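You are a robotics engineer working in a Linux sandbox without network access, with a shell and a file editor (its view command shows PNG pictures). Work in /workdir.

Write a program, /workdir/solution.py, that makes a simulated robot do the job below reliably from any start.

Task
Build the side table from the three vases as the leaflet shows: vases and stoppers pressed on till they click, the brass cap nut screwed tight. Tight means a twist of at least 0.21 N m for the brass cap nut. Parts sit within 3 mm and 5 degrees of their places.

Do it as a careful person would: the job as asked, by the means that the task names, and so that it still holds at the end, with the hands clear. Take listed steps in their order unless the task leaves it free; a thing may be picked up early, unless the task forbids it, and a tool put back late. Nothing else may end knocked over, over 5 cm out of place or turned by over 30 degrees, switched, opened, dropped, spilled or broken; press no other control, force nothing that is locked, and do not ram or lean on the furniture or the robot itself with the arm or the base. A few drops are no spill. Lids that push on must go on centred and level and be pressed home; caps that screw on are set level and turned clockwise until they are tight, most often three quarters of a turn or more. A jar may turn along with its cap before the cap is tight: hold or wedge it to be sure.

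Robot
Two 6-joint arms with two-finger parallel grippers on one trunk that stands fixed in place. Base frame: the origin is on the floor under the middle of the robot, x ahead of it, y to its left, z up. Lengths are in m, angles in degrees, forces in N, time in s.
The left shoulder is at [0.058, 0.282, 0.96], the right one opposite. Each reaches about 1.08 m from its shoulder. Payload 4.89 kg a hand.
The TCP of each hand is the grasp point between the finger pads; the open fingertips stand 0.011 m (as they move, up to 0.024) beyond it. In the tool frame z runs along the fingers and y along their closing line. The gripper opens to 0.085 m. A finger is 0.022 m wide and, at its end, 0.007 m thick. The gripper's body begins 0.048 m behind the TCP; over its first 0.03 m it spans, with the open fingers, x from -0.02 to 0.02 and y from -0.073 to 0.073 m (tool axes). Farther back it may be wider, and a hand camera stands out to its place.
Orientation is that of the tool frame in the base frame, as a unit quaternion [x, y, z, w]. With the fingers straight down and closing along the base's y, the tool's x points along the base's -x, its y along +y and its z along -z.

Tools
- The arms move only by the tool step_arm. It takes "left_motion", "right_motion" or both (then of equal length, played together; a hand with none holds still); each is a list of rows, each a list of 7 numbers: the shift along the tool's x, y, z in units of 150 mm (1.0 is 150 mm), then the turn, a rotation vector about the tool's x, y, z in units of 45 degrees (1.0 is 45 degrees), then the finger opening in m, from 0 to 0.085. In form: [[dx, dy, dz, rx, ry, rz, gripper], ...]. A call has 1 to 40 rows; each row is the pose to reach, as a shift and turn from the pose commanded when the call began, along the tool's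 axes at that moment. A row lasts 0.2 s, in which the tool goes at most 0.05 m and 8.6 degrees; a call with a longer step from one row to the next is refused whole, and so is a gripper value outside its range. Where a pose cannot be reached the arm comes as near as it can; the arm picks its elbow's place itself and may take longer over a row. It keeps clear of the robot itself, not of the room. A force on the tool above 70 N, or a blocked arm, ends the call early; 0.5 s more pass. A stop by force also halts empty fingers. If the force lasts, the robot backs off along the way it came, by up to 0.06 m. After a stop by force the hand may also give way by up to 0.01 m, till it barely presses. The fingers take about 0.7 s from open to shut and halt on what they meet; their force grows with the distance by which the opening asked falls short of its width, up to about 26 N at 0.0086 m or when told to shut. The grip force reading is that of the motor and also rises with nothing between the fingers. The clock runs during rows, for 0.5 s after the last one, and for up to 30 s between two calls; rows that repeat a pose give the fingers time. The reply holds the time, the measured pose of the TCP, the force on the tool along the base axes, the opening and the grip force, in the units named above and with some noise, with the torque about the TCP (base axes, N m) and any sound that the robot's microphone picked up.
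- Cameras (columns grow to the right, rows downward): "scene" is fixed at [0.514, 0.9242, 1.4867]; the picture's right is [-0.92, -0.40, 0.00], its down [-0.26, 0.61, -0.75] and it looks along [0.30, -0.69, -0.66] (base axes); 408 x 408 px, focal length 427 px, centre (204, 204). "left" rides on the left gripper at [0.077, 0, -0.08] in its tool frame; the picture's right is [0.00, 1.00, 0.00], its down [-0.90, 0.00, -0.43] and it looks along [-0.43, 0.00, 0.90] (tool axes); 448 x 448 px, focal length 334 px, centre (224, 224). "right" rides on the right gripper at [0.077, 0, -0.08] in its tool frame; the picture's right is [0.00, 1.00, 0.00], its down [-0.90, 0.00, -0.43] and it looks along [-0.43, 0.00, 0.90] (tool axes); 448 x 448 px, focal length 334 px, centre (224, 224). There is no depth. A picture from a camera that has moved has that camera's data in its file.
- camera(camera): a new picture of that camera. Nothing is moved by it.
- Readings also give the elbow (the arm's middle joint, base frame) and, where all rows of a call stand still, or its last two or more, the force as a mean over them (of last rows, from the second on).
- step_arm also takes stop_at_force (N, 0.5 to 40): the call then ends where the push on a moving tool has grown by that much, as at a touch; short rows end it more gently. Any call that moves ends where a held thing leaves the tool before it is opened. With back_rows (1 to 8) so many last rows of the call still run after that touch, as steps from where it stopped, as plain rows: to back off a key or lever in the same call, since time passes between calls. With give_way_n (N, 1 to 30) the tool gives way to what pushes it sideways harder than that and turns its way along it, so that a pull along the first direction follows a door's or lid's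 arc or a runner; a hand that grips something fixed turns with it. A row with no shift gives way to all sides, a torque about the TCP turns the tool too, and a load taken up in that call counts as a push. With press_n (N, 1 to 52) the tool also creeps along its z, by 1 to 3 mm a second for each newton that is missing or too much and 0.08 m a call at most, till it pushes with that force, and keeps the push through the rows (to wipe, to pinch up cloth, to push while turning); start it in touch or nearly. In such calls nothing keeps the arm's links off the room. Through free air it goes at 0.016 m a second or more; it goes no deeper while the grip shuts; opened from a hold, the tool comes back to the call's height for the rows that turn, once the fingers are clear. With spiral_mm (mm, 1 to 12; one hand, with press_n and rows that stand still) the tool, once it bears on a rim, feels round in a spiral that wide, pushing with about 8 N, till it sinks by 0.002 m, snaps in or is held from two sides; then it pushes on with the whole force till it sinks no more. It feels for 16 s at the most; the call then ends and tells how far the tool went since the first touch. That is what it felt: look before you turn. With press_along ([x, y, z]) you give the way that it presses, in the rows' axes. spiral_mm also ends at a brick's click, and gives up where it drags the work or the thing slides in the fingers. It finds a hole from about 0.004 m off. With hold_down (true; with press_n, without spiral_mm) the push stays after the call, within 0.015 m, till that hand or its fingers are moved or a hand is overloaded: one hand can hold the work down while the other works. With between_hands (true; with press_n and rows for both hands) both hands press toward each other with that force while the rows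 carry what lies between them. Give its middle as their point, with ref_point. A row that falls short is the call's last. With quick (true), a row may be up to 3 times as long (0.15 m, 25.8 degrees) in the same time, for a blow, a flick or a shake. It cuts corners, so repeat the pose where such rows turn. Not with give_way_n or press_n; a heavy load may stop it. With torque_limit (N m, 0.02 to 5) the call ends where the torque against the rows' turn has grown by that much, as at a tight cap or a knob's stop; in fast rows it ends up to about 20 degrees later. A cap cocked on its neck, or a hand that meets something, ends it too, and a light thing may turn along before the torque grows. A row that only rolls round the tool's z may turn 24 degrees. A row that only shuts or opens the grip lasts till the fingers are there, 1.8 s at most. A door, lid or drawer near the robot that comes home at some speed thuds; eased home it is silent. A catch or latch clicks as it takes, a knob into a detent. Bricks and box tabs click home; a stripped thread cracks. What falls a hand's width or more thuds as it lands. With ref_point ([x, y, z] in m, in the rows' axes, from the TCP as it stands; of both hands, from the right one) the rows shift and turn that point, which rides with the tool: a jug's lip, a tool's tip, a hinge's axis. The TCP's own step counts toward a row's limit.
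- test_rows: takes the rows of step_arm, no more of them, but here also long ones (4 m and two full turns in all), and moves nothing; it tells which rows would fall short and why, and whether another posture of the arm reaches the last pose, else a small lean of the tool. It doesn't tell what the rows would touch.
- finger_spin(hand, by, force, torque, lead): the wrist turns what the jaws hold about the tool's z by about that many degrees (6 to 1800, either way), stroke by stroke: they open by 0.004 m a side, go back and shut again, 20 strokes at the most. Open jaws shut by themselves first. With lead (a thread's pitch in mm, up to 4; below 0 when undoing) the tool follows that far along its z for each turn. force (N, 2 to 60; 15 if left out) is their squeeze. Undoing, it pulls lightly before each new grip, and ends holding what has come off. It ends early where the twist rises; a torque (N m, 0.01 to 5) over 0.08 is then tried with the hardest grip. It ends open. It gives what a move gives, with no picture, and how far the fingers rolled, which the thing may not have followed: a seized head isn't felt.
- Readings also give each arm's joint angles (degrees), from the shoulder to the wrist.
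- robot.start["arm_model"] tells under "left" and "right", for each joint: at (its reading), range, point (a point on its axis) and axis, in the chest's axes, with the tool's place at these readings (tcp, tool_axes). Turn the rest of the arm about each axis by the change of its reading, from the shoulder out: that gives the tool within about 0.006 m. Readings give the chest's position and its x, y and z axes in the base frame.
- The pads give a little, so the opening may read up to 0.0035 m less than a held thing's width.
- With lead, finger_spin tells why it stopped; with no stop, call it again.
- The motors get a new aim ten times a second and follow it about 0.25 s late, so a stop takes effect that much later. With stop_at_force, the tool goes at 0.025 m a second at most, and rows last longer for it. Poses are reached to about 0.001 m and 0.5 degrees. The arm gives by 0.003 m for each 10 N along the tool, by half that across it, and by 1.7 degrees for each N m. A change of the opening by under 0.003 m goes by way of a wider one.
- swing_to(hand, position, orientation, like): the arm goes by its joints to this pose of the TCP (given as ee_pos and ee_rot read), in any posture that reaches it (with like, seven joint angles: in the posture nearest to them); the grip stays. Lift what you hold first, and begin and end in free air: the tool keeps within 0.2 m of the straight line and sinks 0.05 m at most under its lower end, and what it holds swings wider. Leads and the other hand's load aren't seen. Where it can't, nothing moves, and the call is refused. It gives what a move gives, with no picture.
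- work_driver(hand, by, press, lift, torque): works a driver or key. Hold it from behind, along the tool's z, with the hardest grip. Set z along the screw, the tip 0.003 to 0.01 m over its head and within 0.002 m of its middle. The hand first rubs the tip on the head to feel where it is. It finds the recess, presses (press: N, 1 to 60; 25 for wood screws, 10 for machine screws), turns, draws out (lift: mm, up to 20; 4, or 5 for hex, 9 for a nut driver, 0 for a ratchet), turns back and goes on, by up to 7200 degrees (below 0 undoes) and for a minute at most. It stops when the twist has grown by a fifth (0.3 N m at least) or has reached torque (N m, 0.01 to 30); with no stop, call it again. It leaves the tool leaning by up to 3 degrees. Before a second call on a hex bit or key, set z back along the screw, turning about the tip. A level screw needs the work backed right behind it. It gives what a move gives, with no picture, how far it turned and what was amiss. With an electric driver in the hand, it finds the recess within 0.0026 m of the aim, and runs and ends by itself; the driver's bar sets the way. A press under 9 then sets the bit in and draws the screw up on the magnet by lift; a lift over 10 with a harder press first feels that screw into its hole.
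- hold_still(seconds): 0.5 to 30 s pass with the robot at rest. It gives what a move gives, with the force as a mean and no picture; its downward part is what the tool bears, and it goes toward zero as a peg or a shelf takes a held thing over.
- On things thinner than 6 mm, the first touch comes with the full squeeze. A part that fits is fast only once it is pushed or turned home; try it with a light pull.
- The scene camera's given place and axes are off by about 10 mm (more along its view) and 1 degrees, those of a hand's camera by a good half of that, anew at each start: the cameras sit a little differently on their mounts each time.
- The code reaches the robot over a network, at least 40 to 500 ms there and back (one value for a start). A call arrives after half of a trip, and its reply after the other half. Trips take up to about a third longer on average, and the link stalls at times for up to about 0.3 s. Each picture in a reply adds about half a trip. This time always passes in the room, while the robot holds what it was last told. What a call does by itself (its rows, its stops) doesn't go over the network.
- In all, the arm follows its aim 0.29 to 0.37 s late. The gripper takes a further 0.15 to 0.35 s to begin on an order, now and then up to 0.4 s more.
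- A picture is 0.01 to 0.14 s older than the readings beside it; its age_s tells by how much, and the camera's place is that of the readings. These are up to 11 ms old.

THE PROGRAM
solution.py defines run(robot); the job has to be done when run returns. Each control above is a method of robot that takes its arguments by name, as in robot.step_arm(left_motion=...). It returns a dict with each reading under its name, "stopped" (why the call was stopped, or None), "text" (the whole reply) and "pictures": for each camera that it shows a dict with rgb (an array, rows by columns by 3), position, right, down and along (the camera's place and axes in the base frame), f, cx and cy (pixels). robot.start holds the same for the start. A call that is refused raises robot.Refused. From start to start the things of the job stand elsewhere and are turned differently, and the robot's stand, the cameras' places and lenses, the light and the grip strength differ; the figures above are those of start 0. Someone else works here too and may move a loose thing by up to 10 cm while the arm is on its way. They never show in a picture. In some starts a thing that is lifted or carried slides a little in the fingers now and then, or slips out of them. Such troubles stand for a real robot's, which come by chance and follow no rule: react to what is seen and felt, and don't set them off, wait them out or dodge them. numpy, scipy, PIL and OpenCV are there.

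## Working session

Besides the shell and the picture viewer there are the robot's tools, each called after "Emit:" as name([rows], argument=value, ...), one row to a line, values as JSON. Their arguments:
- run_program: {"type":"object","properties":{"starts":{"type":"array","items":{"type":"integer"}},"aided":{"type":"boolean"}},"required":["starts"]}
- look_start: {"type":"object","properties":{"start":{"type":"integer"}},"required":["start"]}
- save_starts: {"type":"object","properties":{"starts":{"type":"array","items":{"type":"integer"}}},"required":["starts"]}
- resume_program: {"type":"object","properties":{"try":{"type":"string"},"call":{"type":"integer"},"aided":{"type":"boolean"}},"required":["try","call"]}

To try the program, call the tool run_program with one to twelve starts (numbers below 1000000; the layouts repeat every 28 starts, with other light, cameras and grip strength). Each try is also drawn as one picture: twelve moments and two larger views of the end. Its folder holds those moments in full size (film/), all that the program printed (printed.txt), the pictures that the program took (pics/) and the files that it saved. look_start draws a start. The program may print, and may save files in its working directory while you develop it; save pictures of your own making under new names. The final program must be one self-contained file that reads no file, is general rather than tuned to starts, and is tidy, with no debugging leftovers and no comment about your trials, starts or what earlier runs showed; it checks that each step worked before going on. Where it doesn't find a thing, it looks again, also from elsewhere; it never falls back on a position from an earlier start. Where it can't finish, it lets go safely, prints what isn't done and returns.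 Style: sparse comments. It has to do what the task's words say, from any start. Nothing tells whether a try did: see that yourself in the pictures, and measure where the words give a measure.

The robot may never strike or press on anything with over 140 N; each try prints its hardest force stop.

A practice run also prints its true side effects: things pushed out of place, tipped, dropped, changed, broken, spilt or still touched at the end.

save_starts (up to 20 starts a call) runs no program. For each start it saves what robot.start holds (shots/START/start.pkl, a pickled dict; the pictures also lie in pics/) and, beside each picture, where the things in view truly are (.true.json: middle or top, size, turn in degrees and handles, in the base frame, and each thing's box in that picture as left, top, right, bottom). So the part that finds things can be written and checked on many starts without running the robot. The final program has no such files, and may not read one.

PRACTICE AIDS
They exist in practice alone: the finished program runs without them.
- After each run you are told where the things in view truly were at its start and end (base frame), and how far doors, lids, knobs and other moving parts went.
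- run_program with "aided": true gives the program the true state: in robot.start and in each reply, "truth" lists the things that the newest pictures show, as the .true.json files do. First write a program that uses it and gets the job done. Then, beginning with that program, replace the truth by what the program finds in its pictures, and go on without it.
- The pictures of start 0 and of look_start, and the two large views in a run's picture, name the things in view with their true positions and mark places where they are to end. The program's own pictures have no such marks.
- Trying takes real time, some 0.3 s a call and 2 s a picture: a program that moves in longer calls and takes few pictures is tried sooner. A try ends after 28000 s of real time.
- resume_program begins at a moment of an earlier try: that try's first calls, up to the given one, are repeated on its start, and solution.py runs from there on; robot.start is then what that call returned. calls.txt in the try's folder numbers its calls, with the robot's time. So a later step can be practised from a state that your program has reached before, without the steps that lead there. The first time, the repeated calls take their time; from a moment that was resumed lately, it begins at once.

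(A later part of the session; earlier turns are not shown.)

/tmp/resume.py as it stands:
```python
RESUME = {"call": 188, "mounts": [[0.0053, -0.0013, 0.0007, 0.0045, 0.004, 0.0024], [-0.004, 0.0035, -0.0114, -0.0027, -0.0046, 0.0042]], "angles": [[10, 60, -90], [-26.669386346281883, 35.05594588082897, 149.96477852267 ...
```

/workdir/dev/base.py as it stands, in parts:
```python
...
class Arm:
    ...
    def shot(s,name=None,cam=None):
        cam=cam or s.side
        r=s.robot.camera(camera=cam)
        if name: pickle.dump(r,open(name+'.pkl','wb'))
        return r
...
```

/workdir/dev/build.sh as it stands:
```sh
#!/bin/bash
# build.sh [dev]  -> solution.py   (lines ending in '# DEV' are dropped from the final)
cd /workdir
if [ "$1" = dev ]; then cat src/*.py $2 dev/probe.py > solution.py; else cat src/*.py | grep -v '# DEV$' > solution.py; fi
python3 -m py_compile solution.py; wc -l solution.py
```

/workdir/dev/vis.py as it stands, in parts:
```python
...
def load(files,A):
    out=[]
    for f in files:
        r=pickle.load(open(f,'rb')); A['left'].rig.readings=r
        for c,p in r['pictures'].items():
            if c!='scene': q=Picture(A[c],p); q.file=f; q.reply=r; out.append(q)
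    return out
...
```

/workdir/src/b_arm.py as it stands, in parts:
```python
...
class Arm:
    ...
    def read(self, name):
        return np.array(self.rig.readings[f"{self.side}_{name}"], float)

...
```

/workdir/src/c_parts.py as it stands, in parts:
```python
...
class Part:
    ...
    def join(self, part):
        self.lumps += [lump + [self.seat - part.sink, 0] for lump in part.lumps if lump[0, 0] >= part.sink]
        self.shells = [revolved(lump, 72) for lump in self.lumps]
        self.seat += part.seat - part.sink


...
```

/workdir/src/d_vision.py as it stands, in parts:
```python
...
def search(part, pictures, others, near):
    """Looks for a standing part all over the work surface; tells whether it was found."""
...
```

```bash
cd /workdir && cat dev/probe.py && cat dev/short.sh dev/log.sh dev/big.py && sed -n 284,300p src/d_vision.py && sed -n 1,8p src/e_plan.py
```

```text
import pickle as _pk, zlib as _zl, time as _tm
np.set_printoptions(suppress=True, precision=4, linewidth=200)
class _Spy:
    def __init__(s, robot):
        s._r = robot; s.start = robot.start; s.Refused = robot.Refused; s.n = 0; s.last = {}; s.truth = {}; s.d = 'left'
        s.f = open('log.txt', 'w'); s.keep('start', {}, robot.start)
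    def keep(s, name, kw, r):
        r = {**{k: v for k, v in s.last.items() if k.startswith(('left_', 'right_', 'clock'))}, **r}; s.last = r
        if r['pictures']:
            _pk.dump(r, open('shot%03d.pkl' % s.n, 'wb'))
        s.truth = {**getattr(s, 'truth', {}), **{t['name']: t for t in r.get('truth', [])}}
        d = 'left' if 'left_motion' in kw or 'left' in (kw.get('hand'), kw.get('camera')) else 'right'
        if name == 'hold_still': d = s.d
        s.d = d
        o = {k: (len(v) if 'motion' in k else v) for k, v in kw.items() if k not in ('ref_point', 'position', 'orientation', 'like')}
        x = {k: str(v)[:150] for k, v in r.items() if not k.startswith(('left_', 'right_', 'chest', 'stopped')) and 'joints allow' not in k and k not in ('text', 'pictures', 'truth', 'clock', 'arm_model')}
        print(s.n, r['clock'], name, o, r[d + '_ee_pos'], 'F', r[d + '_force'], 'T', r[d + '_torque'], 'w', r[d + '_grip_width'], (r['stopped'] or '')[:90], x or '', file=s.f, flush=True)
    def __getattr__(s, name):
        def call(**kw):
            r = getattr(s._r, name)(**kw); s.n += 1; s.keep(name, kw, r); return r
        return call
def note(*a):
    print('   #', *a, file=_spy.f, flush=True)
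def true(name):
    t = _spy.truth.get(name)
    return (t['centre'], t['tilt'], t['foot_top_z'][0]) if t else ''
_run = run
def run(robot):
    global _spy
    _spy = _Spy(robot); t = _tm.process_time()
    _run(_spy)
    note('cpu', _tm.process_time() - t)
def off(p):
    t = _spy.truth.get({'base': 'round table base', 'oak top': 'oak table top', 'cap nut': 'brass cap nut'}.get(p.name, p.name))
    if not t: return np.round(p.foot, 4).tolist()
    h = 0.046 if p.name == 'base' else max(l[:, 0].max() for l in p.lumps)
    return 'err', np.round((p.world(h / 2 * UP) - t['centre']) * 1000, 1).tolist(), t['tilt'], t['yaw']
import json as _js
def state(b):
    st = dict(call=_spy.n, mounts=[a.mount.tolist() for a in b.arms], angles=[a.angles.tolist() for a in b.arms], openings=[a.opening for a in b.arms],
              feet=[p.foot.tolist() for p in b.kit], todo=len(b.todo), z=0)
    print(_js.dumps(st), file=open('states.txt', 'a'))
def _restore(b):
    st = RESUME
    for a, m, an, o in zip(b.arms, st['mounts'], st['angles'], st['openings']):
        a.mount, a.angles, a.opening = np.array(m), np.array(an), o
    for p, f in zip(b.kit, st['feet']): p.foot = np.array(f)
    b.todo = b.kit[-st['todo']:]
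    for p in b.kit[1:-st['todo']]: b.tower.join(p)
    b.room.parts += [b.tower] + b.todo
    b.room.fence_leaflet()
if 'RESUME' in globals(): Builder.survey = _restore
for d in runs/$1*; do echo == $d; dev/log.sh $d "$2" 150 | sed -E 's/moved \[[^]]*\] tilt \[[^]]*\]//; s/([1-9][0-9]*\.[0-9])[0-9]+/\1/g; s/, [-0-9.]*\)$//' | uniq; done
#!/bin/bash
# log.sh [rundir] [pattern]
cd /workdir; d=${1:-$(ls -d runs/* | tail -1)}; grep '#' $d/log.txt | grep -v float64 | grep -E "${2:-.}" | sed 's/^ *# //; s/stopper/st/; s/yellow/y/; s/white/w/; s/teal/t/; s/(.err., //; s/  */ /g' | sed -E 's/(\.[0-9]{4})[0-9]+/\1/g' | cut -c1-${3:-170}
import sys,re,glob,numpy as np
# prints notes whose error vs truth or whose in-hand move is large
for d in sorted(glob.glob('/workdir/runs/'+sys.argv[1]+'*')):
    print('==',d.split('/')[-1])
    for l in open(d+'/log.txt'):
        if '#' not in l:
            if re.search('thud|pop|crack|left the|slip',l): print(l[:230].strip())
            continue
        l=re.sub(r'\s+',' ',l).strip(' #').replace("('err', ",'').replace('stopper','st'); l=re.sub(r'(\.\d\d)\d+',r'\1',l)
        e=re.search(r'\[([-\d.]+), ([-\d.]+), ([-\d.]+)\], (\d+)',l); m=re.search(r'moved \[([^\]]+)\]',l)
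        bad=bool(re.search('TROUBLE|REGRIP|found',l))
        if e and 'calibrated' not in l:
            x=np.array(e.groups(),float); bad|=np.hypot(*x[:2])>1.6 or abs(x[2])>2.5 or x[3]>3
        if m: bad|=np.abs(np.array(m.group(1).split(),float)).max()>2.5
        if bad: print('  ',l[:150])
        part.stand(foot)

    def cost(values):
        for arm, mount in zip(arms, (values[:len(spread)] * spread).reshape(-1, 6)):
            arm.mount = mount
        for part, foot, shift in zip(parts, feet, values[len(spread):].reshape(-1, 2)):
            part.foot = foot + 0.02 * np.r_[shift, 0]
        return np.concatenate([values, *(e.weights * softened(e.misses(e.part.foot, e.part.axes), scale) for e in edges)])

    values = np.zeros(len(spread) + 2 * len(parts))
    for scale in (4, 1, 0.5):
        values = least_squares(cost, values, max_nfev=12).x
        misfit = np.median(np.abs(cost(values)))
        edges = [Edges(*sighting, 2.5) for sighting in sightings]
    return misfit


def hand_spheres(width):
    """Spheres x, y, z, radius that cover the gripper and its camera, in the tool frame."""
    half, tip = width / 2, fingertip(width)
    side = np.array([(.005, half + .003, tip - .006, .007), (-.005, half + .003, tip - .006, .007),
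                     (0, half + .005, tip - .022, .012), (0, half + .01, tip - .042, .015),
                     (0, .028 + half / 2, -.06, .026), (.08, .012, -.09, .03)])
    return np.r_[side, side * [1, -1, 1, 1], [(0, 0, -.09, .04), (0, 0, -.135, .047), (0, 0, -.19, .047)]]
```

```bash
cd /workdir && dev/build.sh && grep -n "DEV\|note(\|off(" solution.py; python3 -m pyflakes solution.py 2>&1 | head
```

```text
1414 solution.py
802:    def standoff(self, part, yaw):
811:                  for foot in (seat + 0.012 * UP, seat + 0.05 * UP, self.standoff(part, yaw))] for yaw in yaws]
1274:                self.travel(arm, arm.carrying(self.room.standoff(part, yaw), yaw))
python3.13: No module named pyflakes
```

Emit:
run_program(starts=[200,201,202,203,204,205,206,207,208,209,210,211])

```text
start 200: the program ran to its end; ended at 936 s after 388 calls; force stops 0; side effects: none; picture: runs/031_start200/film.png
truly, at the start (base frame, m): round table base middle [0.814, 0.13, 0.763], turned -75.0 degrees; oak table top middle [0.75, 0.4, 0.796], turned -90.0 degrees; white vase middle [0.86, -0.075, 0.806], turned -96.0 degrees; white stopper middle [0.729, -0.18, 0.762], turned -70.0 degrees; teal vase middle [0.998, -0.206, 0.799], turned 167.0 degrees; teal stopper middle [0.818, -0.268, 0.762], turned -151.0 degrees; yellow vase middle [0.735, -0.065, 0.792], turned -90.0 degrees; yellow stopper middle [0.646, -0.174, 0.764], turned 26.0 degrees; brass cap nut middle [0.847, -0.179, 0.748], turned -26.0 degrees
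truly, at the end (base frame, m): round table base middle [0.814, 0.13, 0.763], turned -76.0 degrees; oak table top middle [0.814, 0.131, 1.163], turned -111.0 degrees; white vase middle [0.814, 0.13, 0.834], turned -84.0 degrees; white stopper middle [0.814, 0.13, 0.908], turned -50.0 degrees; teal vase middle [0.814, 0.13, 0.971], turned -170.0 degrees; teal stopper middle [0.814, 0.13, 1.037], turned -125.0 degrees; yellow vase middle [0.814, 0.13, 1.094], turned -76.0 degrees; yellow stopper middle [0.814, 0.13, 1.155], turned 47.0 degrees; brass cap nut middle [0.814, 0.13, 1.178], turned -46.0 degrees
white stopper: it is not where it was
The cap nut holds a twist of 0.27 N m.
The side table is built.

start 201: the program ran to its end; ended at 772 s after 339 calls; force stops 0; side effects: none; picture: runs/031_start201/film.png
truly, at the start (base frame, m): round table base middle [0.772, 0.217, 0.763], turned -81.0 degrees; oak table top middle [0.75, 0.5, 0.796], turned -90.0 degrees; white vase middle [0.975, 0.01, 0.806], turned 178.0 degrees; white stopper middle [0.769, -0.084, 0.762], turned 23.0 degrees; teal vase middle [0.928, -0.125, 0.799], turned -88.0 degrees; teal stopper middle [0.667, -0.176, 0.762], turned 153.0 degrees; yellow vase middle [0.747, 0.033, 0.792], turned -98.0 degrees; yellow stopper middle [0.607, 0.23, 0.764], turned 92.0 degrees; brass cap nut middle [0.643, -0.032, 0.748], turned 135.0 degrees
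truly, at the end (base frame, m): round table base middle [0.772, 0.218, 0.763], turned -81.0 degrees; oak table top middle [0.772, 0.218, 1.163], turned -106.0 degrees; white vase middle [0.772, 0.218, 0.834], turned -165.0 degrees; yellow stopper middle [0.772, 0.218, 1.155], turned 88.0 degrees; brass cap nut middle [0.772, 0.218, 1.178], turned 119.0 degrees
The cap nut holds a twist of 0.29 N m.
The side table is built.

start 202: the program ran to its end; ended at 928 s after 396 calls; force stops 0; side effects: none; picture: runs/031_start202/film.png
truly, at the start (base frame, m): round table base middle [0.808, 0.081, 0.763], turned -90.0 degrees; oak table top middle [0.75, 0.35, 0.796], turned -90.0 degrees; white vase middle [0.961, -0.123, 0.806], turned -102.0 degrees; white stopper middle [0.657, -0.282, 0.762], turned -56.0 degrees; teal vase middle [0.855, -0.288, 0.799], turned -87.0 degrees; teal stopper middle [0.739, -0.242, 0.762], turned -94.0 degrees; yellow vase middle [0.739, -0.122, 0.792], turned -87.0 degrees; yellow stopper middle [0.635, -0.145, 0.764], turned 79.0 degrees; brass cap nut middle [0.861, -0.155, 0.748], turned 175.0 degrees
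truly, at the end (base frame, m): round table base middle [0.809, 0.08, 0.763], turned -90.0 degrees; oak table top middle [0.81, 0.081, 1.163], turned -115.0 degrees; white vase middle [0.809, 0.08, 0.834], turned -88.0 degrees; white stopper middle [0.809, 0.08, 0.908], turned -26.0 degrees; teal vase middle [0.809, 0.08, 0.971], turned -62.0 degrees; teal stopper middle [0.809, 0.08, 1.037], turned -72.0 degrees; yellow vase middle [0.809, 0.08, 1.094], turned -73.0 degrees; yellow stopper middle [0.809, 0.08, 1.155], turned 99.0 degrees; brass cap nut middle [0.809, 0.08, 1.178], turned -179.0 degrees
cap nut: it is not where it was
The cap nut holds a twist of 0.28 N m.
The side table is built.

start 203: the program ran to its end; ended at 859 s after 383 calls; force stops 0; side effects: none; picture: runs/031_start203/film.png
truly, at the start (base frame, m): round table base middle [0.807, 0.063, 0.763], turned -87.0 degrees; oak table top middle [0.8, 0.35, 0.796], turned -90.0 degrees; white vase middle [0.967, -0.134, 0.806], turned -91.0 degrees; white stopper middle [0.805, -0.218, 0.762], turned -107.0 degrees; teal vase middle [0.955, -0.267, 0.799], turned 107.0 degrees; teal stopper middle [0.772, -0.344, 0.762], turned -173.0 degrees; yellow vase middle [0.787, -0.121, 0.792], turned -91.0 degrees; yellow stopper middle [0.704, -0.328, 0.764], turned -91.0 degrees; brass cap nut middle [0.705, -0.202, 0.748], turned -113.0 degrees
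truly, at the end (base frame, m): round table base middle [0.808, 0.062, 0.763], turned -88.0 degrees; oak table top middle [0.808, 0.062, 1.163], turned -117.0 degrees; white vase middle [0.808, 0.062, 0.834], turned -80.0 degrees; white stopper middle [0.808, 0.062, 0.908], turned -119.0 degrees; teal vase middle [0.808, 0.062, 0.971], turned 125.0 degrees; teal stopper middle [0.808, 0.062, 1.037], turned -140.0 degrees; yellow vase middle [0.808, 0.062, 1.094], turned -79.0 degrees; yellow stopper middle [0.808, 0.062, 1.155], turned -66.0 degrees; brass cap nut middle [0.808, 0.062, 1.178], turned -131.0 degrees
white vase: it is not where it was
The cap nut holds a twist of 0.29 N m.
The side table is built.

start 204: the program ran to its end; ended at 803 s after 375 calls; force stops 0; side effects: none; picture: runs/031_start204/film.png
truly, at the start (base frame, m): round table base middle [0.784, 0.277, 0.763], turned -93.0 degrees; oak table top middle [0.75, 0.55, 0.796], turned -90.0 degrees; white vase middle [0.947, 0.072, 0.806], turned -74.0 degrees; white stopper middle [0.645, -0.084, 0.762], turned -11.0 degrees; teal vase middle [0.887, -0.087, 0.799], turned 100.0 degrees; teal stopper middle [0.763, -0.05, 0.762], turned 107.0 degrees; yellow vase middle [0.735, 0.092, 0.792], turned -83.0 degrees; yellow stopper middle [0.616, 0.17, 0.764], turned -107.0 degrees; brass cap nut middle [0.627, -0.012, 0.748], turned 128.0 degrees
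truly, at the end (base frame, m): round table base middle [0.784, 0.279, 0.763], turned -93.0 degrees; oak table top middle [0.785, 0.279, 1.163], turned -101.0 degrees; white vase middle [0.784, 0.279, 0.834], turned -63.0 degrees; white stopper middle [0.784, 0.279, 0.908], turned 12.0 degrees; teal vase middle [0.784, 0.279, 0.971], turned 122.0 degrees; teal stopper middle [0.785, 0.279, 1.037], turned 125.0 degrees; yellow vase middle [0.785, 0.279, 1.094], turned -68.0 degrees; yellow stopper middle [0.785, 0.279, 1.155], turned -102.0 degrees; brass cap nut middle [0.785, 0.279, 1.178], turned 113.0 degrees
white stopper: it is not where it was
The cap nut holds a twist of 0.34 N m.
The side table is built.

start 205: the program ran to its end; ended at 822 s after 352 calls; force stops 0; side effects: none; picture: runs/031_start205/film.png
truly, at the start (base frame, m): round table base middle [0.735, 0.075, 0.763], turned -87.0 degrees; oak table top middle [0.75, 0.35, 0.796], turned -90.0 degrees; white vase middle [0.983, -0.084, 0.806], turned -60.0 degrees; white stopper middle [0.752, -0.21, 0.762], turned -84.0 degrees; teal vase middle [0.854, -0.231, 0.799], turned 96.0 degrees; teal stopper middle [0.741, -0.313, 0.762], turned 179.0 degrees; yellow vase middle [0.661, -0.118, 0.792], turned -88.0 degrees; yellow stopper middle [0.625, -0.246, 0.764], turned -88.0 degrees; brass cap nut middle [0.682, -0.317, 0.748], turned 179.0 degrees; leaflet middle [0.998, 0.32, 0.887], turned -91.0 degrees
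truly, at the end (base frame, m): round table base middle [0.735, 0.075, 0.763], turned -88.0 degrees; oak table top middle [0.734, 0.075, 1.163], turned -118.0 degrees; white vase middle [0.735, 0.075, 0.834], turned -50.0 degrees; yellow stopper middle [0.735, 0.075, 1.155], turned -53.0 degrees; brass cap nut middle [0.735, 0.075, 1.178], turned 166.0 degrees
The cap nut holds a twist of 0.28 N m.
The side table is built.

start 206: the program ran to its end; ended at 903 s after 380 calls; force stops 0; side effects: none; picture: runs/031_start206/film.png
truly, at the start (base frame, m): round table base middle [0.755, 0.122, 0.763], turned -76.0 degrees; oak table top middle [0.75, 0.4, 0.796], turned -90.0 degrees; white vase middle [0.857, -0.1, 0.806], turned 93.0 degrees; white stopper middle [0.743, -0.16, 0.762], turned -102.0 degrees; teal vase middle [0.882, -0.245, 0.799], turned -2.0 degrees; teal stopper middle [0.779, -0.262, 0.762], turned -105.0 degrees; yellow vase middle [0.735, -0.065, 0.792], turned -90.0 degrees; yellow stopper middle [0.651, -0.137, 0.764], turned -4.0 degrees; brass cap nut middle [0.648, -0.222, 0.748], turned 25.0 degrees
truly, at the end (base frame, m): round table base middle [0.756, 0.122, 0.763], turned -76.0 degrees; oak table top middle [0.756, 0.123, 1.163], turned -114.0 degrees; white vase middle [0.756, 0.122, 0.834], turned 106.0 degrees; teal vase middle [0.756, 0.122, 0.971], turned 24.0 degrees; yellow stopper middle [0.756, 0.122, 1.155], turned 17.0 degrees; brass cap nut middle [0.756, 0.122, 1.178], turned 11.0 degrees
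The cap nut holds a twist of 0.27 N m.
The side table is built.

start 207: the program ran to its end; ended at 769 s after 379 calls; force stops 0; side effects: none; picture: runs/031_start207/film.png
truly, at the start (base frame, m): round table base middle [0.772, 0.128, 0.763], turned -97.0 degrees; oak table top middle [0.75, 0.4, 0.796], turned -90.0 degrees; white vase middle [0.947, -0.08, 0.806], turned -69.0 degrees; white stopper middle [0.649, -0.07, 0.762], turned -9.0 degrees; teal vase middle [0.903, -0.234, 0.799], turned -31.0 degrees; teal stopper middle [0.747, -0.178, 0.762], turned -178.0 degrees; yellow vase middle [0.769, -0.066, 0.792], turned -116.0 degrees; yellow stopper middle [0.666, -0.265, 0.764], turned -42.0 degrees; brass cap nut middle [0.637, -0.165, 0.748], turned -141.0 degrees; leaflet middle [1.0, 0.231, 0.887], turned -98.0 degrees
truly, at the end (base frame, m): round table base middle [0.772, 0.129, 0.763], turned -98.0 degrees; oak table top middle [0.771, 0.129, 1.163], turned -112.0 degrees; white vase middle [0.772, 0.129, 0.834], turned -53.0 degrees; white stopper middle [0.772, 0.129, 0.908], turned -7.0 degrees; teal vase middle [0.772, 0.129, 0.971], turned -6.0 degrees; teal stopper middle [0.772, 0.129, 1.037], turned -160.0 degrees; yellow vase middle [0.772, 0.129, 1.094], turned -104.0 degrees; yellow stopper middle [0.772, 0.129, 1.155], turned -11.0 degrees; brass cap nut middle [0.772, 0.129, 1.178], turned -153.0 degrees
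white stopper: it is not where it was
The cap nut holds a twist of 0.29 N m.
The side table is built.

start 208: the program ran to its end; ended at 993 s after 604 calls; force stops 0; side effects: none; picture: runs/031_start208/film.png
truly, at the start (base frame, m): round table base middle [0.746, 0.114, 0.763], turned -82.0 degrees; oak table top middle [0.75, 0.4, 0.796], turned -90.0 degrees; white vase middle [1.006, -0.096, 0.806], turned 159.0 degrees; white stopper middle [0.615, -0.275, 0.762], turned -151.0 degrees; teal vase middle [0.878, -0.252, 0.799], turned -106.0 degrees; teal stopper middle [0.718, -0.201, 0.762], turned 81.0 degrees; yellow vase middle [0.717, -0.089, 0.792], turned -174.0 degrees; yellow stopper middle [0.621, -0.154, 0.764], turned 8.0 degrees; brass cap nut middle [0.629, -0.055, 0.748], turned -147.0 degrees
truly, at the end (base frame, m): round table base middle [0.745, 0.115, 0.763], turned -83.0 degrees; oak table top middle [0.746, 0.115, 1.163], turned -116.0 degrees; white vase middle [0.745, 0.115, 0.834], turned 176.0 degrees; white stopper middle [0.745, 0.115, 0.908], turned -119.0 degrees; teal vase middle [0.745, 0.115, 0.971], turned -81.0 degrees; teal stopper middle [0.745, 0.115, 1.037], turned 101.0 degrees; yellow vase middle [0.745, 0.115, 1.094], turned -160.0 degrees; yellow stopper middle [0.745, 0.115, 1.155], turned 28.0 degrees; brass cap nut middle [0.745, 0.115, 1.178], turned -174.0 degrees
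The cap nut holds a twist of 0.23 N m.
The side table is built.

start 209: the program ran to its end; ended at 776 s after 368 calls; force stops 0; side effects: none; picture: runs/031_start209/film.png
truly, at the start (base frame, m): round table base middle [0.806, 0.168, 0.763], turned -98.0 degrees; oak table top middle [0.75, 0.45, 0.796], turned -90.0 degrees; white vase middle [0.883, -0.043, 0.806], turned -90.0 degrees; white stopper middle [1.005, -0.089, 0.762], turned 24.0 degrees; teal vase middle [0.832, -0.183, 0.799], turned -5.0 degrees; teal stopper middle [0.725, -0.197, 0.762], turned -65.0 degrees; yellow vase middle [0.711, -0.035, 0.792], turned -104.0 degrees; yellow stopper middle [0.635, 0.057, 0.764], turned 85.0 degrees; brass cap nut middle [0.645, -0.133, 0.748], turned 105.0 degrees; leaflet middle [1.008, 0.296, 0.887], turned -89.0 degrees
truly, at the end (base frame, m): round table base middle [0.805, 0.168, 0.763], turned -98.0 degrees; oak table top middle [0.805, 0.169, 1.163], turned -109.0 degrees; white vase middle [0.805, 0.168, 0.834], turned -78.0 degrees; white stopper middle [0.805, 0.168, 0.908], turned 7.0 degrees; teal vase middle [0.805, 0.168, 0.971], turned 16.0 degrees; teal stopper middle [0.805, 0.168, 1.037], turned -40.0 degrees; yellow vase middle [0.805, 0.168, 1.094], turned -88.0 degrees; yellow stopper middle [0.805, 0.168, 1.155], turned 95.0 degrees; brass cap nut middle [0.805, 0.168, 1.178], turned 92.0 degrees
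The cap nut holds a twist of 0.28 N m.
The side table is built.

start 210: the program ran to its end; ended at 829 s after 369 calls; force stops 0; side effects: none; picture: runs/031_start210/film.png
truly, at the start (base frame, m): round table base middle [0.771, 0.217, 0.763], turned -90.0 degrees; oak table top middle [0.75, 0.5, 0.796], turned -90.0 degrees; white vase middle [0.879, 0.035, 0.806], turned -94.0 degrees; white stopper middle [0.643, -0.12, 0.762], turned -178.0 degrees; teal vase middle [0.892, -0.105, 0.799], turned 3.0 degrees; teal stopper middle [0.788, -0.125, 0.762], turned -109.0 degrees; yellow vase middle [0.733, 0.0, 0.792], turned -105.0 degrees; yellow stopper middle [0.591, -0.041, 0.764], turned 145.0 degrees; brass cap nut middle [0.627, 0.046, 0.748], turned -161.0 degrees; leaflet middle [0.988, 0.467, 0.887], turned -88.0 degrees
truly, at the end (base frame, m): round table base middle [0.771, 0.217, 0.763], turned -91.0 degrees; oak table top middle [0.771, 0.216, 1.163], turned -106.0 degrees; white vase middle [0.771, 0.217, 0.834], turned -83.0 degrees; yellow stopper middle [0.771, 0.217, 1.155], turned 168.0 degrees; brass cap nut middle [0.771, 0.217, 1.178], turned 176.0 degrees
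white stopper: it is not where it was
The cap nut holds a twist of 0.32 N m.
The side table is built.

start 211: the program ran to its end; ended at 1183 s after 724 calls; force stops 0; side effects: none; picture: runs/031_start211/film.png
truly, at the start (base frame, m): round table base middle [0.795, 0.131, 0.763], turned -95.0 degrees; oak table top middle [0.75, 0.4, 0.796], turned -90.0 degrees; white vase middle [0.945, -0.09, 0.806], turned -7.0 degrees; white stopper middle [0.629, -0.062, 0.762], turned -99.0 degrees; teal vase middle [0.827, -0.248, 0.799], turned -58.0 degrees; teal stopper middle [0.7, -0.162, 0.762], turned -167.0 degrees; yellow vase middle [0.724, -0.062, 0.792], turned -87.0 degrees; yellow stopper middle [0.818, -0.109, 0.764], turned -77.0 degrees; brass cap nut middle [0.62, -0.235, 0.748], turned -106.0 degrees; leaflet middle [1.012, 0.26, 0.887], turned -88.0 degrees
truly, at the end (base frame, m): round table base middle [0.794, 0.132, 0.763], turned -97.0 degrees; oak table top middle [0.794, 0.133, 1.163], turned -114.0 degrees; white vase middle [0.794, 0.132, 0.834], turned 2.0 degrees; white stopper middle [0.794, 0.132, 0.908], turned -99.0 degrees; teal vase middle [0.794, 0.132, 0.971], turned -39.0 degrees; yellow stopper middle [0.794, 0.132, 1.155], turned -64.0 degrees; brass cap nut middle [0.794, 0.132, 1.178], turned -122.0 degrees
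white stopper: it slipped out of the fingers
The cap nut holds a twist of 0.24 N m.
The side table is built.
```

```bash
cd /workdir && cp solution.py /tmp/solution_v031.py && rm -rf /tmp/src_v3 && cp -r src /tmp/src_v3 && mkdir -p dev/keep && cp solution.py dev/keep/solution_v031.py; ls runs/031_start208; tail -5 runs/031_start208/calls.txt | cut -c1-300; du -sh runs; df -h /workdir | tail -1
```

```text
calls.txt
film
film.png
pics
printed.txt
solution.py
600 982.1 s step_arm
601 986.2 s step_arm
602 989.6 s step_arm
603 989.7 s camera
604 993.1 s step_arm
3.7G	runs
/dev/vda        252G  5.1G   77G   7% /
```

View /workdir/runs/031_start211/film.png

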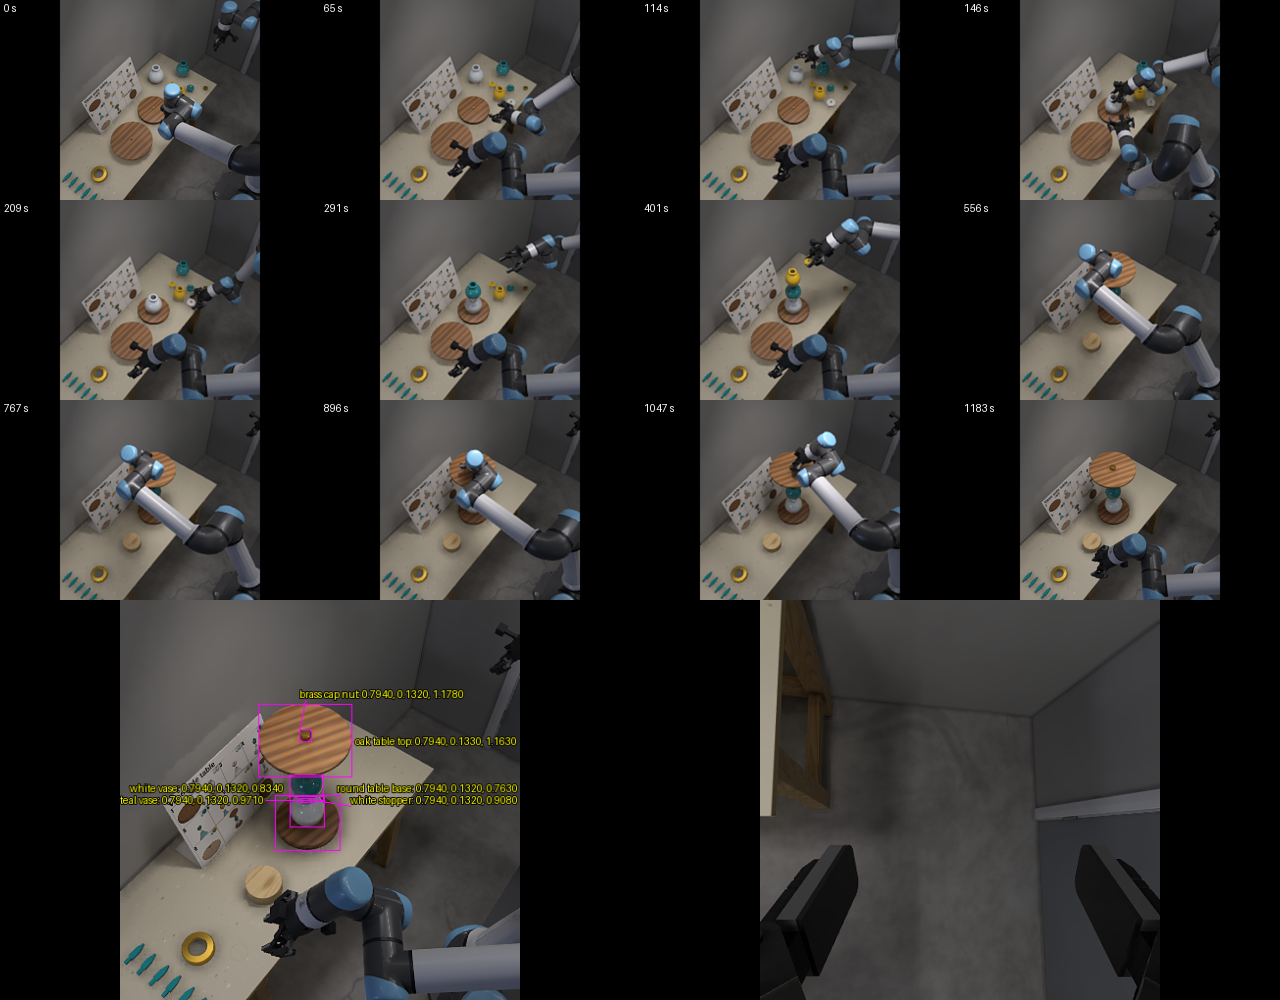

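```bash
cd /workdir && for d in runs/031_*; do python3 - $d <<'E'
import sys
L=[l.split() for l in open(sys.argv[1]+'/calls.txt')]
h=[int(l[0]) for l in L if l[-1]=='hold_still']
print(sys.argv[1][-3:], len(h), h[:4], h[-1], L[-1][0])
E
done; cat dev/resume.sh dev/tw.py; python3 dev/tw.py 026 | cut -c1-900
```

```text
200 19 [274, 357, 358, 360] 382 388
201 9 [245, 323, 324, 326] 333 339
202 9 [292, 380, 381, 383] 390 396
203 17 [262, 355, 356, 358] 377 383
204 7 [287, 362, 363, 365] 369 375
205 11 [255, 333, 334, 336] 346 352
206 35 [246, 324, 325, 327] 374 380
207 11 [282, 360, 361, 363] 373 379
208 165 [265, 343, 344, 346] 598 604
209 19 [259, 337, 338, 340] 362 368
210 13 [269, 342, 343, 345] 363 369
211 231 [281, 359, 360, 362] 718 724
#!/bin/bash
# resume.sh rundir todo  -> dev build that resumes with so many parts left; prints the call number
cd /workdir; l=$(grep "\"todo\": $2," $1/states.txt | tail -1); echo "RESUME = $l" > /tmp/resume.py; dev/build.sh dev "/tmp/resume.py $3"; echo $l | cut -c1-15
import re,sys,glob
for d in sorted(glob.glob('/workdir/runs/'+sys.argv[1]+'*')):
    out=[];on=False;last=None
    for l in open(d+'/log.txt'):
        if '# pull' in l: on=True
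        if not on: continue
        if 'torque grew' in l: out.append('|STOP')
        m=re.search(r'# twist ([-\d.e]+).*, ([-\d.]+)\)',l)
        if m:
            y=int(float(m.group(2)))
            out.append(('[%d]'%y if y!=last else '')+'%d'%round(100*float(m.group(1)))); last=y
    print(d[-7:],' '.join(out)[:int(sys.argv[2]) if len(sys.argv)>2 else 1500])
_start0 |STOP [-68]17 [-70]19 [-71]18 [-73]25 [-74]26 [-76]25 26 [-77]28 25
start17 |STOP [39]22 [36]25 |STOP [31]31
start18 |STOP [28]21 [25]25 [24]26 [23]28 [21]29 [20]29 [18]29
start19 |STOP [-116]26 [-117]32
start20 |STOP [9]23 [8]21 [7]24 27 24 [6]22 20 21 24 [5]23 19 12 14 16 12 13 11 6 |STOP -13 [4]19 26 [3]26 25 25 22 [2]22 21 14 17 20 [1]24 23 21 24 [0]25 25 24
start21 
start22 |STOP [-3]19 [-5]15 [-6]18 [-8]20 [-9]25 [-10]25 [-11]27 [-12]27 25
start23 |STOP [-32]-11 13 [-34]13 [-35]16 [-36]21 [-37]19 [-38]22 [-40]22 23 [-41]23 22 21 18 [-42]19 13 13 14 19 20 [-43]23 22 27 21 20 [-44]20 23 18 20 16 [-45]18 14 12 10 11 8 |STOP [-44]-16 [-45]25 21 20 20 [-46]18 19 17 12 14 16 [-47]24 23 25 26 19 [-48]22 18 23 19 20 16 [-49]16 13 12 13 10 13 7 |STOP [-48]-15 [-49]24 22 22 [-50]22 18 18 20 13 16 22 21 [-51]25 23 26 24 23 [-52]19 22 |STOP 26 24 24 [-53]24 21 23 19 21 20 15 14 13 11 5 |STOP -13 15 [-54]26 26 23 23 21 [-55]21 21 18 13 18 21 27 25 24 [-56]25 22 22 19 20 16 15 15 14 8 |STOP [-57]31
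start24 |STOP [117]18 [114]19 [113]24 22 25 [112]17 22 20 16 [111]17 14 15 20 22 21 [110]22 23 21 22 18 [109]23 17 15 16 12 [108]11 10 |STOP [109]-9 [108]24 22 21 14 [107]18 18 14 16 18 20 20 [106]21 24 23 18 [105]20 20 18 20 17 17 [104]17 12 14 8 |STOP 18 13 11 10 10 |STOP 24 17 [103]15 18 12 17 18 22 22 [102]21 18 26 22 22 22 [101]17 18 15 12 11 16 8 |STOP 25 [100]19 19 18 12 13 18 22 17 23 [99]27 24 25 20 20 20 [98]15 15 15 13 11 9 |STOP 24 17 21 21 17 14 [97]15 22 22 23 23 24 27 [96]26 23 25 20 21 22 19 |STOP [95]22 24 22 18 18 13 15 14 9 |STOP 24 [94]26 22 21 17 15 15 17 19 21 25 [93]24 27 22 22 20 19 21 16 18 15 14 6 |STOP [92]25 23 19 20 20 12 15 17 22 27 [91]23 20 23 24 23 19 18 16 14 8 |STOP 23 [90]21 19 18 19 14 18 21 22 24 24 23 27 20 [89]20 |STOP 22 23 22 25 24 21 20 24 23 [88]21 14 13 12 8 |STOP 28 23 21 19 20 13 6 |STOP 24 24 13 [87]20 20 18 13 12 11 11 9 |STOP 27 20 20 15 
start25 |STOP [-134]17 [-136]16 [-138]20 [-139]23 [-140]20 23 [-141]19 [-142]27 [-143]27 [-145]33
start26 |STOP [-109]2 9 [-110]10 [-111]14 [-112]14 [-113]13 [-114]17 [-115]18 [-116]19 [-117]19 [-118]22 [-119]22 [-121]25 [-122]23 [-124]29
start27 |STOP [-139]19 [-141]16 [-142]23 [-144]20 [-145]25 [-146]22 [-147]28 [-148]26 [-150]30
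```

```bash
cd /workdir && python3 - <<'E'
import pickle,glob,re
for s in ('24','23','20'):
    d=glob.glob('runs/026_start'+s)[0]
    fs=sorted(glob.glob(d+'/shot*.pkl'),key=lambda f:int(re.search(r'shot(\d+)',f).group(1)))
    print(d,len(fs))
    last=None
    for f in fs[-6:]:
        r=pickle.load(open(f,'rb'))
        print(f[-11:],r['clock'],{t['name'][:9]:t['yaw'] for t in r.get('truth',[])})
print(r['truth'][-1])
E
grep -n "twist" runs/026_start24/log.txt | head -3; sed -n '/torque grew/,+14p' runs/026_start24/log.txt | head -30 | cut -c1-260
```

```text
runs/026_start24 98
shot252.pkl 531.0 {'round tab': -97.0, 'oak table': -104.0, 'white vas': -64.0, 'white sto': -66.0, 'teal vase': -141.0, 'teal stop': -82.0, 'yellow va': -64.0, 'yellow st': -79.0, 'brass cap': 127.0}
shot258.pkl 546.5 {'round tab': -97.0, 'oak table': -104.0, 'white vas': -64.0, 'white sto': -66.0, 'teal vase': -141.0, 'teal stop': -82.0, 'yellow va': -64.0, 'yellow st': -79.0, 'brass cap': 125.0}
shot259.pkl 546.5 {'round tab': -97.0, 'oak table': -104.0, 'white vas': -64.0, 'white sto': -66.0, 'teal vase': -141.0, 'teal stop': -82.0, 'yellow va': -64.0, 'yellow st': -79.0, 'brass cap': 125.0}
shot261.pkl 548.9 {'round tab': -97.0, 'oak table': -104.0, 'white vas': -64.0, 'white sto': -66.0, 'teal vase': -141.0, 'teal stop': -82.0, 'yellow va': -64.0, 'yellow st': -79.0, 'brass cap': 125.0}
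shot262.pkl 548.9 {'round tab': -97.0, 'oak table': -104.0, 'white vas': -64.0, 'white sto': -66.0, 'teal vase': -141.0, 'teal stop': -82.0, 'yellow va': -64.0, 'yellow st': -79.0, 'brass cap': 125.0}
hot1169.pkl 1895.4 {'round tab': -102.0, 'oak table': -111.0, 'white vas': -69.0, 'white sto': -71.0, 'teal vase': -146.0, 'teal stop': -87.0, 'yellow va': -69.0, 'yellow st': -84.0, 'brass cap': 85.0}
runs/026_start23 92
shot241.pkl 491.8 {'round tab': -96.0, 'oak table': -112.0, 'white vas': -56.0, 'white sto': -96.0, 'teal vase': 135.0, 'teal stop': -53.0, 'yellow va': -66.0, 'yellow st': 92.0, 'brass cap': -27.0}
shot247.pkl 505.8 {'round tab': -96.0, 'oak table': -112.0, 'white vas': -56.0, 'white sto': -96.0, 'teal vase': 135.0, 'teal stop': -53.0, 'yellow va': -66.0, 'yellow st': 92.0, 'brass cap': -27.0}
shot248.pkl 505.8 {'round tab': -96.0, 'oak table': -112.0, 'white vas': -56.0, 'white sto': -96.0, 'teal vase': 135.0, 'teal stop': -53.0, 'yellow va': -66.0, 'yellow st': 92.0, 'brass cap': -27.0}
shot250.pkl 507.8 {'round tab': -96.0, 'oak table': -112.0, 'white vas': -56.0, 'white sto': -96.0, 'teal vase': 135.0, 'teal stop': -53.0, 'yellow va': -66.0, 'yellow st': 92.0, 'brass cap': -27.0}
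shot251.pkl 507.8 {'round tab': -96.0, 'oak table': -112.0, 'white vas': -56.0, 'white sto': -96.0, 'teal vase': 135.0, 'teal stop': -53.0, 'yellow va': -66.0, 'yellow st': 92.0, 'brass cap': -27.0}
shot721.pkl 1232.7 {'round tab': -98.0, 'oak table': -115.0, 'white vas': -58.0, 'white sto': -99.0, 'teal vase': 132.0, 'teal stop': -55.0, 'yellow va': -68.0, 'yellow st': 89.0, 'brass cap': -56.0}
runs/026_start20 100
shot250.pkl 505.8 {'round tab': -80.0, 'oak table': -108.0, 'white vas': -75.0, 'white sto': 58.0, 'teal vase': -42.0, 'teal stop': 134.0, 'yellow va': -66.0, 'yellow st': -11.0, 'brass cap': 10.0}
shot256.pkl 521.2 {'round tab': -80.0, 'oak table': -108.0, 'white vas': -75.0, 'white sto': 58.0, 'teal vase': -42.0, 'teal stop': 134.0, 'yellow va': -66.0, 'yellow st': -11.0, 'brass cap': 22.0}
shot257.pkl 521.2 {'round tab': -80.0, 'oak table': -108.0, 'white vas': -75.0, 'white sto': 58.0, 'teal vase': -42.0, 'teal stop': 134.0, 'yellow va': -66.0, 'yellow st': -11.0, 'brass cap': 22.0}
shot259.pkl 523.4 {'round tab': -80.0, 'oak table': -108.0, 'white vas': -75.0, 'white sto': 58.0, 'teal vase': -42.0, 'teal stop': 134.0, 'yellow va': -66.0, 'yellow st': -11.0, 'brass cap': 21.0, 'leaflet': -92.0}
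shot260.pkl 523.4 {'round tab': -80.0, 'oak table': -108.0, 'white vas': -75.0, 'white sto': 58.0, 'teal vase': -42.0, 'teal stop': 134.0, 'yellow va': -66.0, 'yellow st': -11.0, 'brass cap': 21.0, 'leaflet': -92.0}
shot460.pkl 918.9 {'round tab': -81.0, 'oak table': -109.0, 'white vas': -75.0, 'white sto': 57.0, 'teal vase': -43.0, 'teal stop': 133.0, 'yellow va': -66.0, 'yellow st': -11.0, 'brass cap': 0.0}
{'name': 'brass cap nut', 'centre': [0.738, 0.186, 1.178], 'size': [0.032, 0.032, 0.017], 'yaw': 0.0, 'tilt': 0, 'foot_top_z': [1.169, 1.186]}
470:   # twist 0.18234064167896968 ('err', [-0.5, -0.3, -1.1], 0, 117.0)
474:   # twist 0.19138012192212997 ('err', [-0.7, -0.2, -1.1], 0, 114.0)
478:   # twist 0.23527910449216555 ('err', [-0.3, -0.6, -1.1], 0, 113.0)
266 558.9 step_arm {'left_motion': 13, 'torque_limit': 0.2} [0.7776, 0.2341, 1.2058] F [0.0, -0.3, 0.6] T [-0.02, 0.03, 0.06] w 0.0316 stopped in row 3 (left hand): the torque grew by the amount asked; the commanded pose is n 
267 560.5 step_arm {'left_motion': 4} [0.7773, 0.234, 1.2057] F [-0.3, 0.3, 3.6] T [-0.1, 0.03, 0.02] w 0.0316  
268 563.4 step_arm {'left_motion': 10, 'torque_limit': 0.2} [0.7813, 0.2377, 1.2054] F [0.8, 0.3, 2.8] T [0.01, -0.01, 0.04] w 0.0316  
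269 565.1 step_arm {'left_motion': 4} [0.7814, 0.2379, 1.2055] F [0.8, -0.3, -3.3] T [0.02, 0.02, -0.02] w 0.0316  
270 566.4 hold_still {'seconds': 0.6} [0.7814, 0.2379, 1.2055] F [0.4, 1.0, -2.5] T [0.01, 0.0, -0.02] w 0.0316  
   # pull -2.5 ('err', [1.3, 1.2, -0.7], 0, 59.0)
271 568.1 step_arm {'left_motion': 4} [0.7814, 0.238, 1.2054] F [1.0, -0.2, 2.9] T [0.03, 0.02, 0.0] w 0.0316  
272 569.7 step_arm {'left_motion': 2} [0.7813, 0.2381, 1.2045] F [-0.5, -0.4, -0.3] T [0.01, -0.03, -0.01] w 0.046  
273 575.2 step_arm {'left_motion': 23} [0.7807, 0.2284, 1.2087] F [-0.3, -0.2, 0.2] T [-0.05, 0.0, 0.02] w 0.046  
274 576.5 step_arm {'left_motion': 2} [0.7809, 0.2284, 1.2061] F [-0.1, -1.1, 0.2] T [0.0, 0.0, 0.01] w 0.046  
275 578.8 step_arm {'left_motion': 2} [0.7809, 0.2284, 1.2063] F [0.2, 0.0, 0.9] T [0.02, 0.03, -0.02] w 0.0315  
276 583.9 step_arm {'left_motion': 21, 'torque_limit': 0.2} [0.7811, 0.2379, 1.2057] F [0.1, 1.0, 2.5] T [0.0, -0.02, 0.03] w 0.0315  
   # stroke 0.006678652777157832 ('err', [0.2, -0.1, -1.5], 0, -88.0)
277 585.5 step_arm {'left_motion': 2} [0.7812, 0.238, 1.2052] F [-0.1, -0.3, -0.4] T [0.02, 0.0, 0.01] w 0.0461  
278 591.0 step_arm {'left_motion': 23} [0.7812, 0.2291, 1.2089] F [-0.7, 0.7, 0.7] T [0.01, -0.03, 0.01] w 0.0461  
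346 795.0 step_arm {'left_motion': 21, 'torque_limit': 0.2} [0.778, 0.231, 1.1989] F [-0.3, 0.8, -0.4] T [-0.01, 0.02, -0.16] w 0.0316 stopped in row 9 (left hand): the torque grew by the amount asked; the commanded pose is n 
347 796.3 step_arm {'left_motion': 2} [0.778, 0.2318, 1.199] F [-0.1, 0.0, 0.2] T [0.07, 0.01, 0.22] w 0.0316  
348 797.6 hold_still {'seconds': 0.6} [0.778, 0.2318, 1.199] F [-0.2, 0.6, 0.7] T [0.09, -0.01, 0.21] w 0.0316  
349 798.9 hold_still {'seconds': 0.6} [0.778, 0.2318, 1.1989] F [-0.6, 0.3, 0.4] T [0.08, 0.01, 0.16] w 0.0316  
   # twist 0.18234064167896968 ('err', [-0.5, -0.3, -1.1], 0, 117.0)
350 800.2 step_arm {'left_motion': 2} [0.7779, 0.2322, 1.199] F [-0.3, -0.5, -0.2] T [0.05, -0.03, 0.26] w 0.0316  
351 801.5 hold_still {'seconds': 0.6} [0.7779, 0.2323, 1.199] F [0.0, -0.1, 0.1] T [0.03, -0.02, 0.21] w 0.0316  
352 802.8 hold_still {'seconds': 0.6} [0.7779, 0.2323, 1.199] F [-0.2, -0.5, 0.3] T [0.0, 0.01, 0.17] w 0.0316  
   # twist 0.19138012192212997 ('err', [-0.7, -0.2, -1.1], 0, 114.0)
353 804.0 step_arm {'left_motion': 2} [0.7783, 0.2319, 1.199] F [-0.9, 0.5, -0.6] T [0.03, -0.02, 0.28] w 0.0316  
354 805.4 hold_still {'seconds': 0.6} [0.7783, 0.2321, 1.199] F [-0.1, 1.4, -0.6] T [0.03, 0.0, 0.26] w 0.0316  
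355 806.7 hold_still {'seconds': 0.6} [0.7783, 0.2321, 1.199] F [-0.4, 0.6, -0.1] T [0.02, -0.02, 0.22] w 0.0316  
   # twist 0.23527910449216555 ('err', [-0.3, -0.6, -1.1], 0, 113.0)
356 808.0 step_arm {'left_motion': 2} [0.7775, 0.2316, 1.1989] F [0.3, 0.1, -0.8] T [-0.02, -0.02, 0.28] w 0.0316  
357 809.3 hold_still {'seconds': 0.6} [0.7775, 0.2316, 1.1989] F [0.7, 0.5, -0.7] T [0.02, 0.01, 0.22] w 0.0316  
```

```bash
cd /workdir && python3 - <<'E'
import re,glob,numpy as np
for d in sorted(glob.glob('runs/026_*')):
    L=open(d+'/log.txt').read().split('\n')
    rows=[]
    for i,l in enumerate(L):
        if '# twist' in l:
            t=[float(re.search(r'T \[[^,]+,[^,]+, ([-\d.]+)\]',L[i-k]).group(1)) for k in (3,2,1)]
            rows.append(t)
    if not rows: continue
    r=np.array(rows)
    m4=np.convolve(r[:,0],np.ones(4)/4,'valid') if len(r)>3 else r[:,0]
    print(d[-7:],len(r),'means',r.mean(0).round(3),'sd diff',((r[:,1]-r[:,2]).std()/1.414).round(3),'max m4',m4.max().round(3), 'first>.25',np.argmax(m4>.25), ' '.join('%d'%round(100*x) for x in r[:50,0]))
E
```

```text
_start0 9 means [0.306 0.252 0.203] sd diff 0.015 max m4 0.368 first>.25 1 19 24 26 29 30 39 35 41 32
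start17 3 means [0.33  0.273 0.257] sd diff 0.029 max m4 0.42 first>.25 0 27 30 42
start18 7 means [0.366 0.29  0.246] sd diff 0.016 max m4 0.395 first>.25 0 28 35 35 41 38 44 35
start19 2 means [0.425 0.315 0.255] sd diff 0.007 max m4 0.44 first>.25 0 41 44
start20 37 means [0.259 0.209 0.186] sd diff 0.021 max m4 0.345 first>.25 0 32 30 37 33 33 35 25 34 28 28 28 18 16 19 15 15 12 9 -15 25 37 34 35 30 26 29 27 16 20 28 28 29 29 35 34 34 30
start22 9 means [0.278 0.236 0.202] sd diff 0.023 max m4 0.34 first>.25 2 20 18 22 22 32 31 33 39 33
start23 124 means [0.218 0.191 0.171] sd diff 0.024 max m4 0.325 first>.25 4 -13 17 16 20 21 26 30 31 35 32 29 27 24 23 20 19 16 26 27 28 31 25 24 31 28 26 23 23 18 20 17 12 12 9 12 -18 32 27 28 23 25 23 23 14 16 27 29 31 30 30
start24 262 means [0.225 0.2   0.178] sd diff 0.021 max m4 0.318 first>.25 0 22 26 28 28 30 28 25 24 24 19 14 22 24 22 26 28 27 25 30 25 26 17 21 24 18 18 12 -19 33 29 29 15 24 21 14 15 23 27 27 31 30 29 27 24 26 24 22 24 18 17
start25 10 means [0.303 0.25  0.208] sd diff 0.015 max m4 0.365 first>.25 1 23 23 27 27 29 28 29 40 35 42
start26 15 means [0.226 0.183 0.165] sd diff 0.025 max m4 0.34 first>.25 8 5 13 14 16 15 18 23 25 22 24 28 32 30 36 38
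start27 9 means [0.317 0.243 0.214] sd diff 0.027 max m4 0.388 first>.25 1 19 23 26 27 35 33 40 39 43
```

```bash
cd /workdir && grep -l "slipped" runs/*/printed.txt | while read f; do echo $f: $(grep slipped $f | tr '\n' ';'); done; echo; grep -h "not where it was" runs/*/printed.txt | sort | uniq -c; ls runs | wc -l; ls runs | cut -c1-3 | uniq -c | tr '\n' ';'; grep -h "left the\|thud" runs/02[0-6]*/log.txt | cut -c1-250
```

```text
runs/021_start10/printed.txt: yellow vase: the yellow vase slipped out of the fingers;
runs/024_start10/printed.txt: teal vase: it slipped out of the fingers;
runs/026_start21/printed.txt: white stopper: it slipped out of the fingers;
runs/031_start211/printed.txt: white stopper: it slipped out of the fingers;

      7 cap nut: it is not where it was
      1 teal stopper: it is not where it was
      3 teal vase: it is not where it was
      6 white stopper: it is not where it was
      8 white vase: it is not where it was
      1 yellow stopper: it is not where it was
      2 yellow vase: it is not where it was
85
      1 003;      1 004;      1 005;      1 006;      1 007;      1 008;      1 009;      1 010;      1 011;      1 014;      8 015;      1 016;      3 017;      1 018;      1 019;      6 020;     10 021;      1 022;      1 023;      2 024;      4 025;     12 026;      4 027;      4 028;      3 029;      2 030;     12 031;122 236.4 step_arm {'right_motion': 5} [0.6573, -0.0369, 0.8765] F [0.3, -0.2, 0.1] T [0.03, 0.0, -0.03] w 0.0001 stopped in row 5 (right hand): the held thing left the tool; the commanded pose is now the 
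93 186.8 step_arm {'right_motion': 17} [0.8515, -0.2207, 1.0159] F [0.1, -0.7, -1.3] T [0.12, 0.02, 0.09] w 0.0 stopped in row 8 (right hand): the held thing left the tool; the commanded pose is now the 
75 184.2 step_arm {'right_motion': 5} [0.6342, -0.2395, 0.7987] F [0.3, 0.1, -0.4] T [0.02, 0.0, -0.02] w 0.0 stopped in row 5 (right hand): the held thing left the tool; the commanded pose is now the 
```

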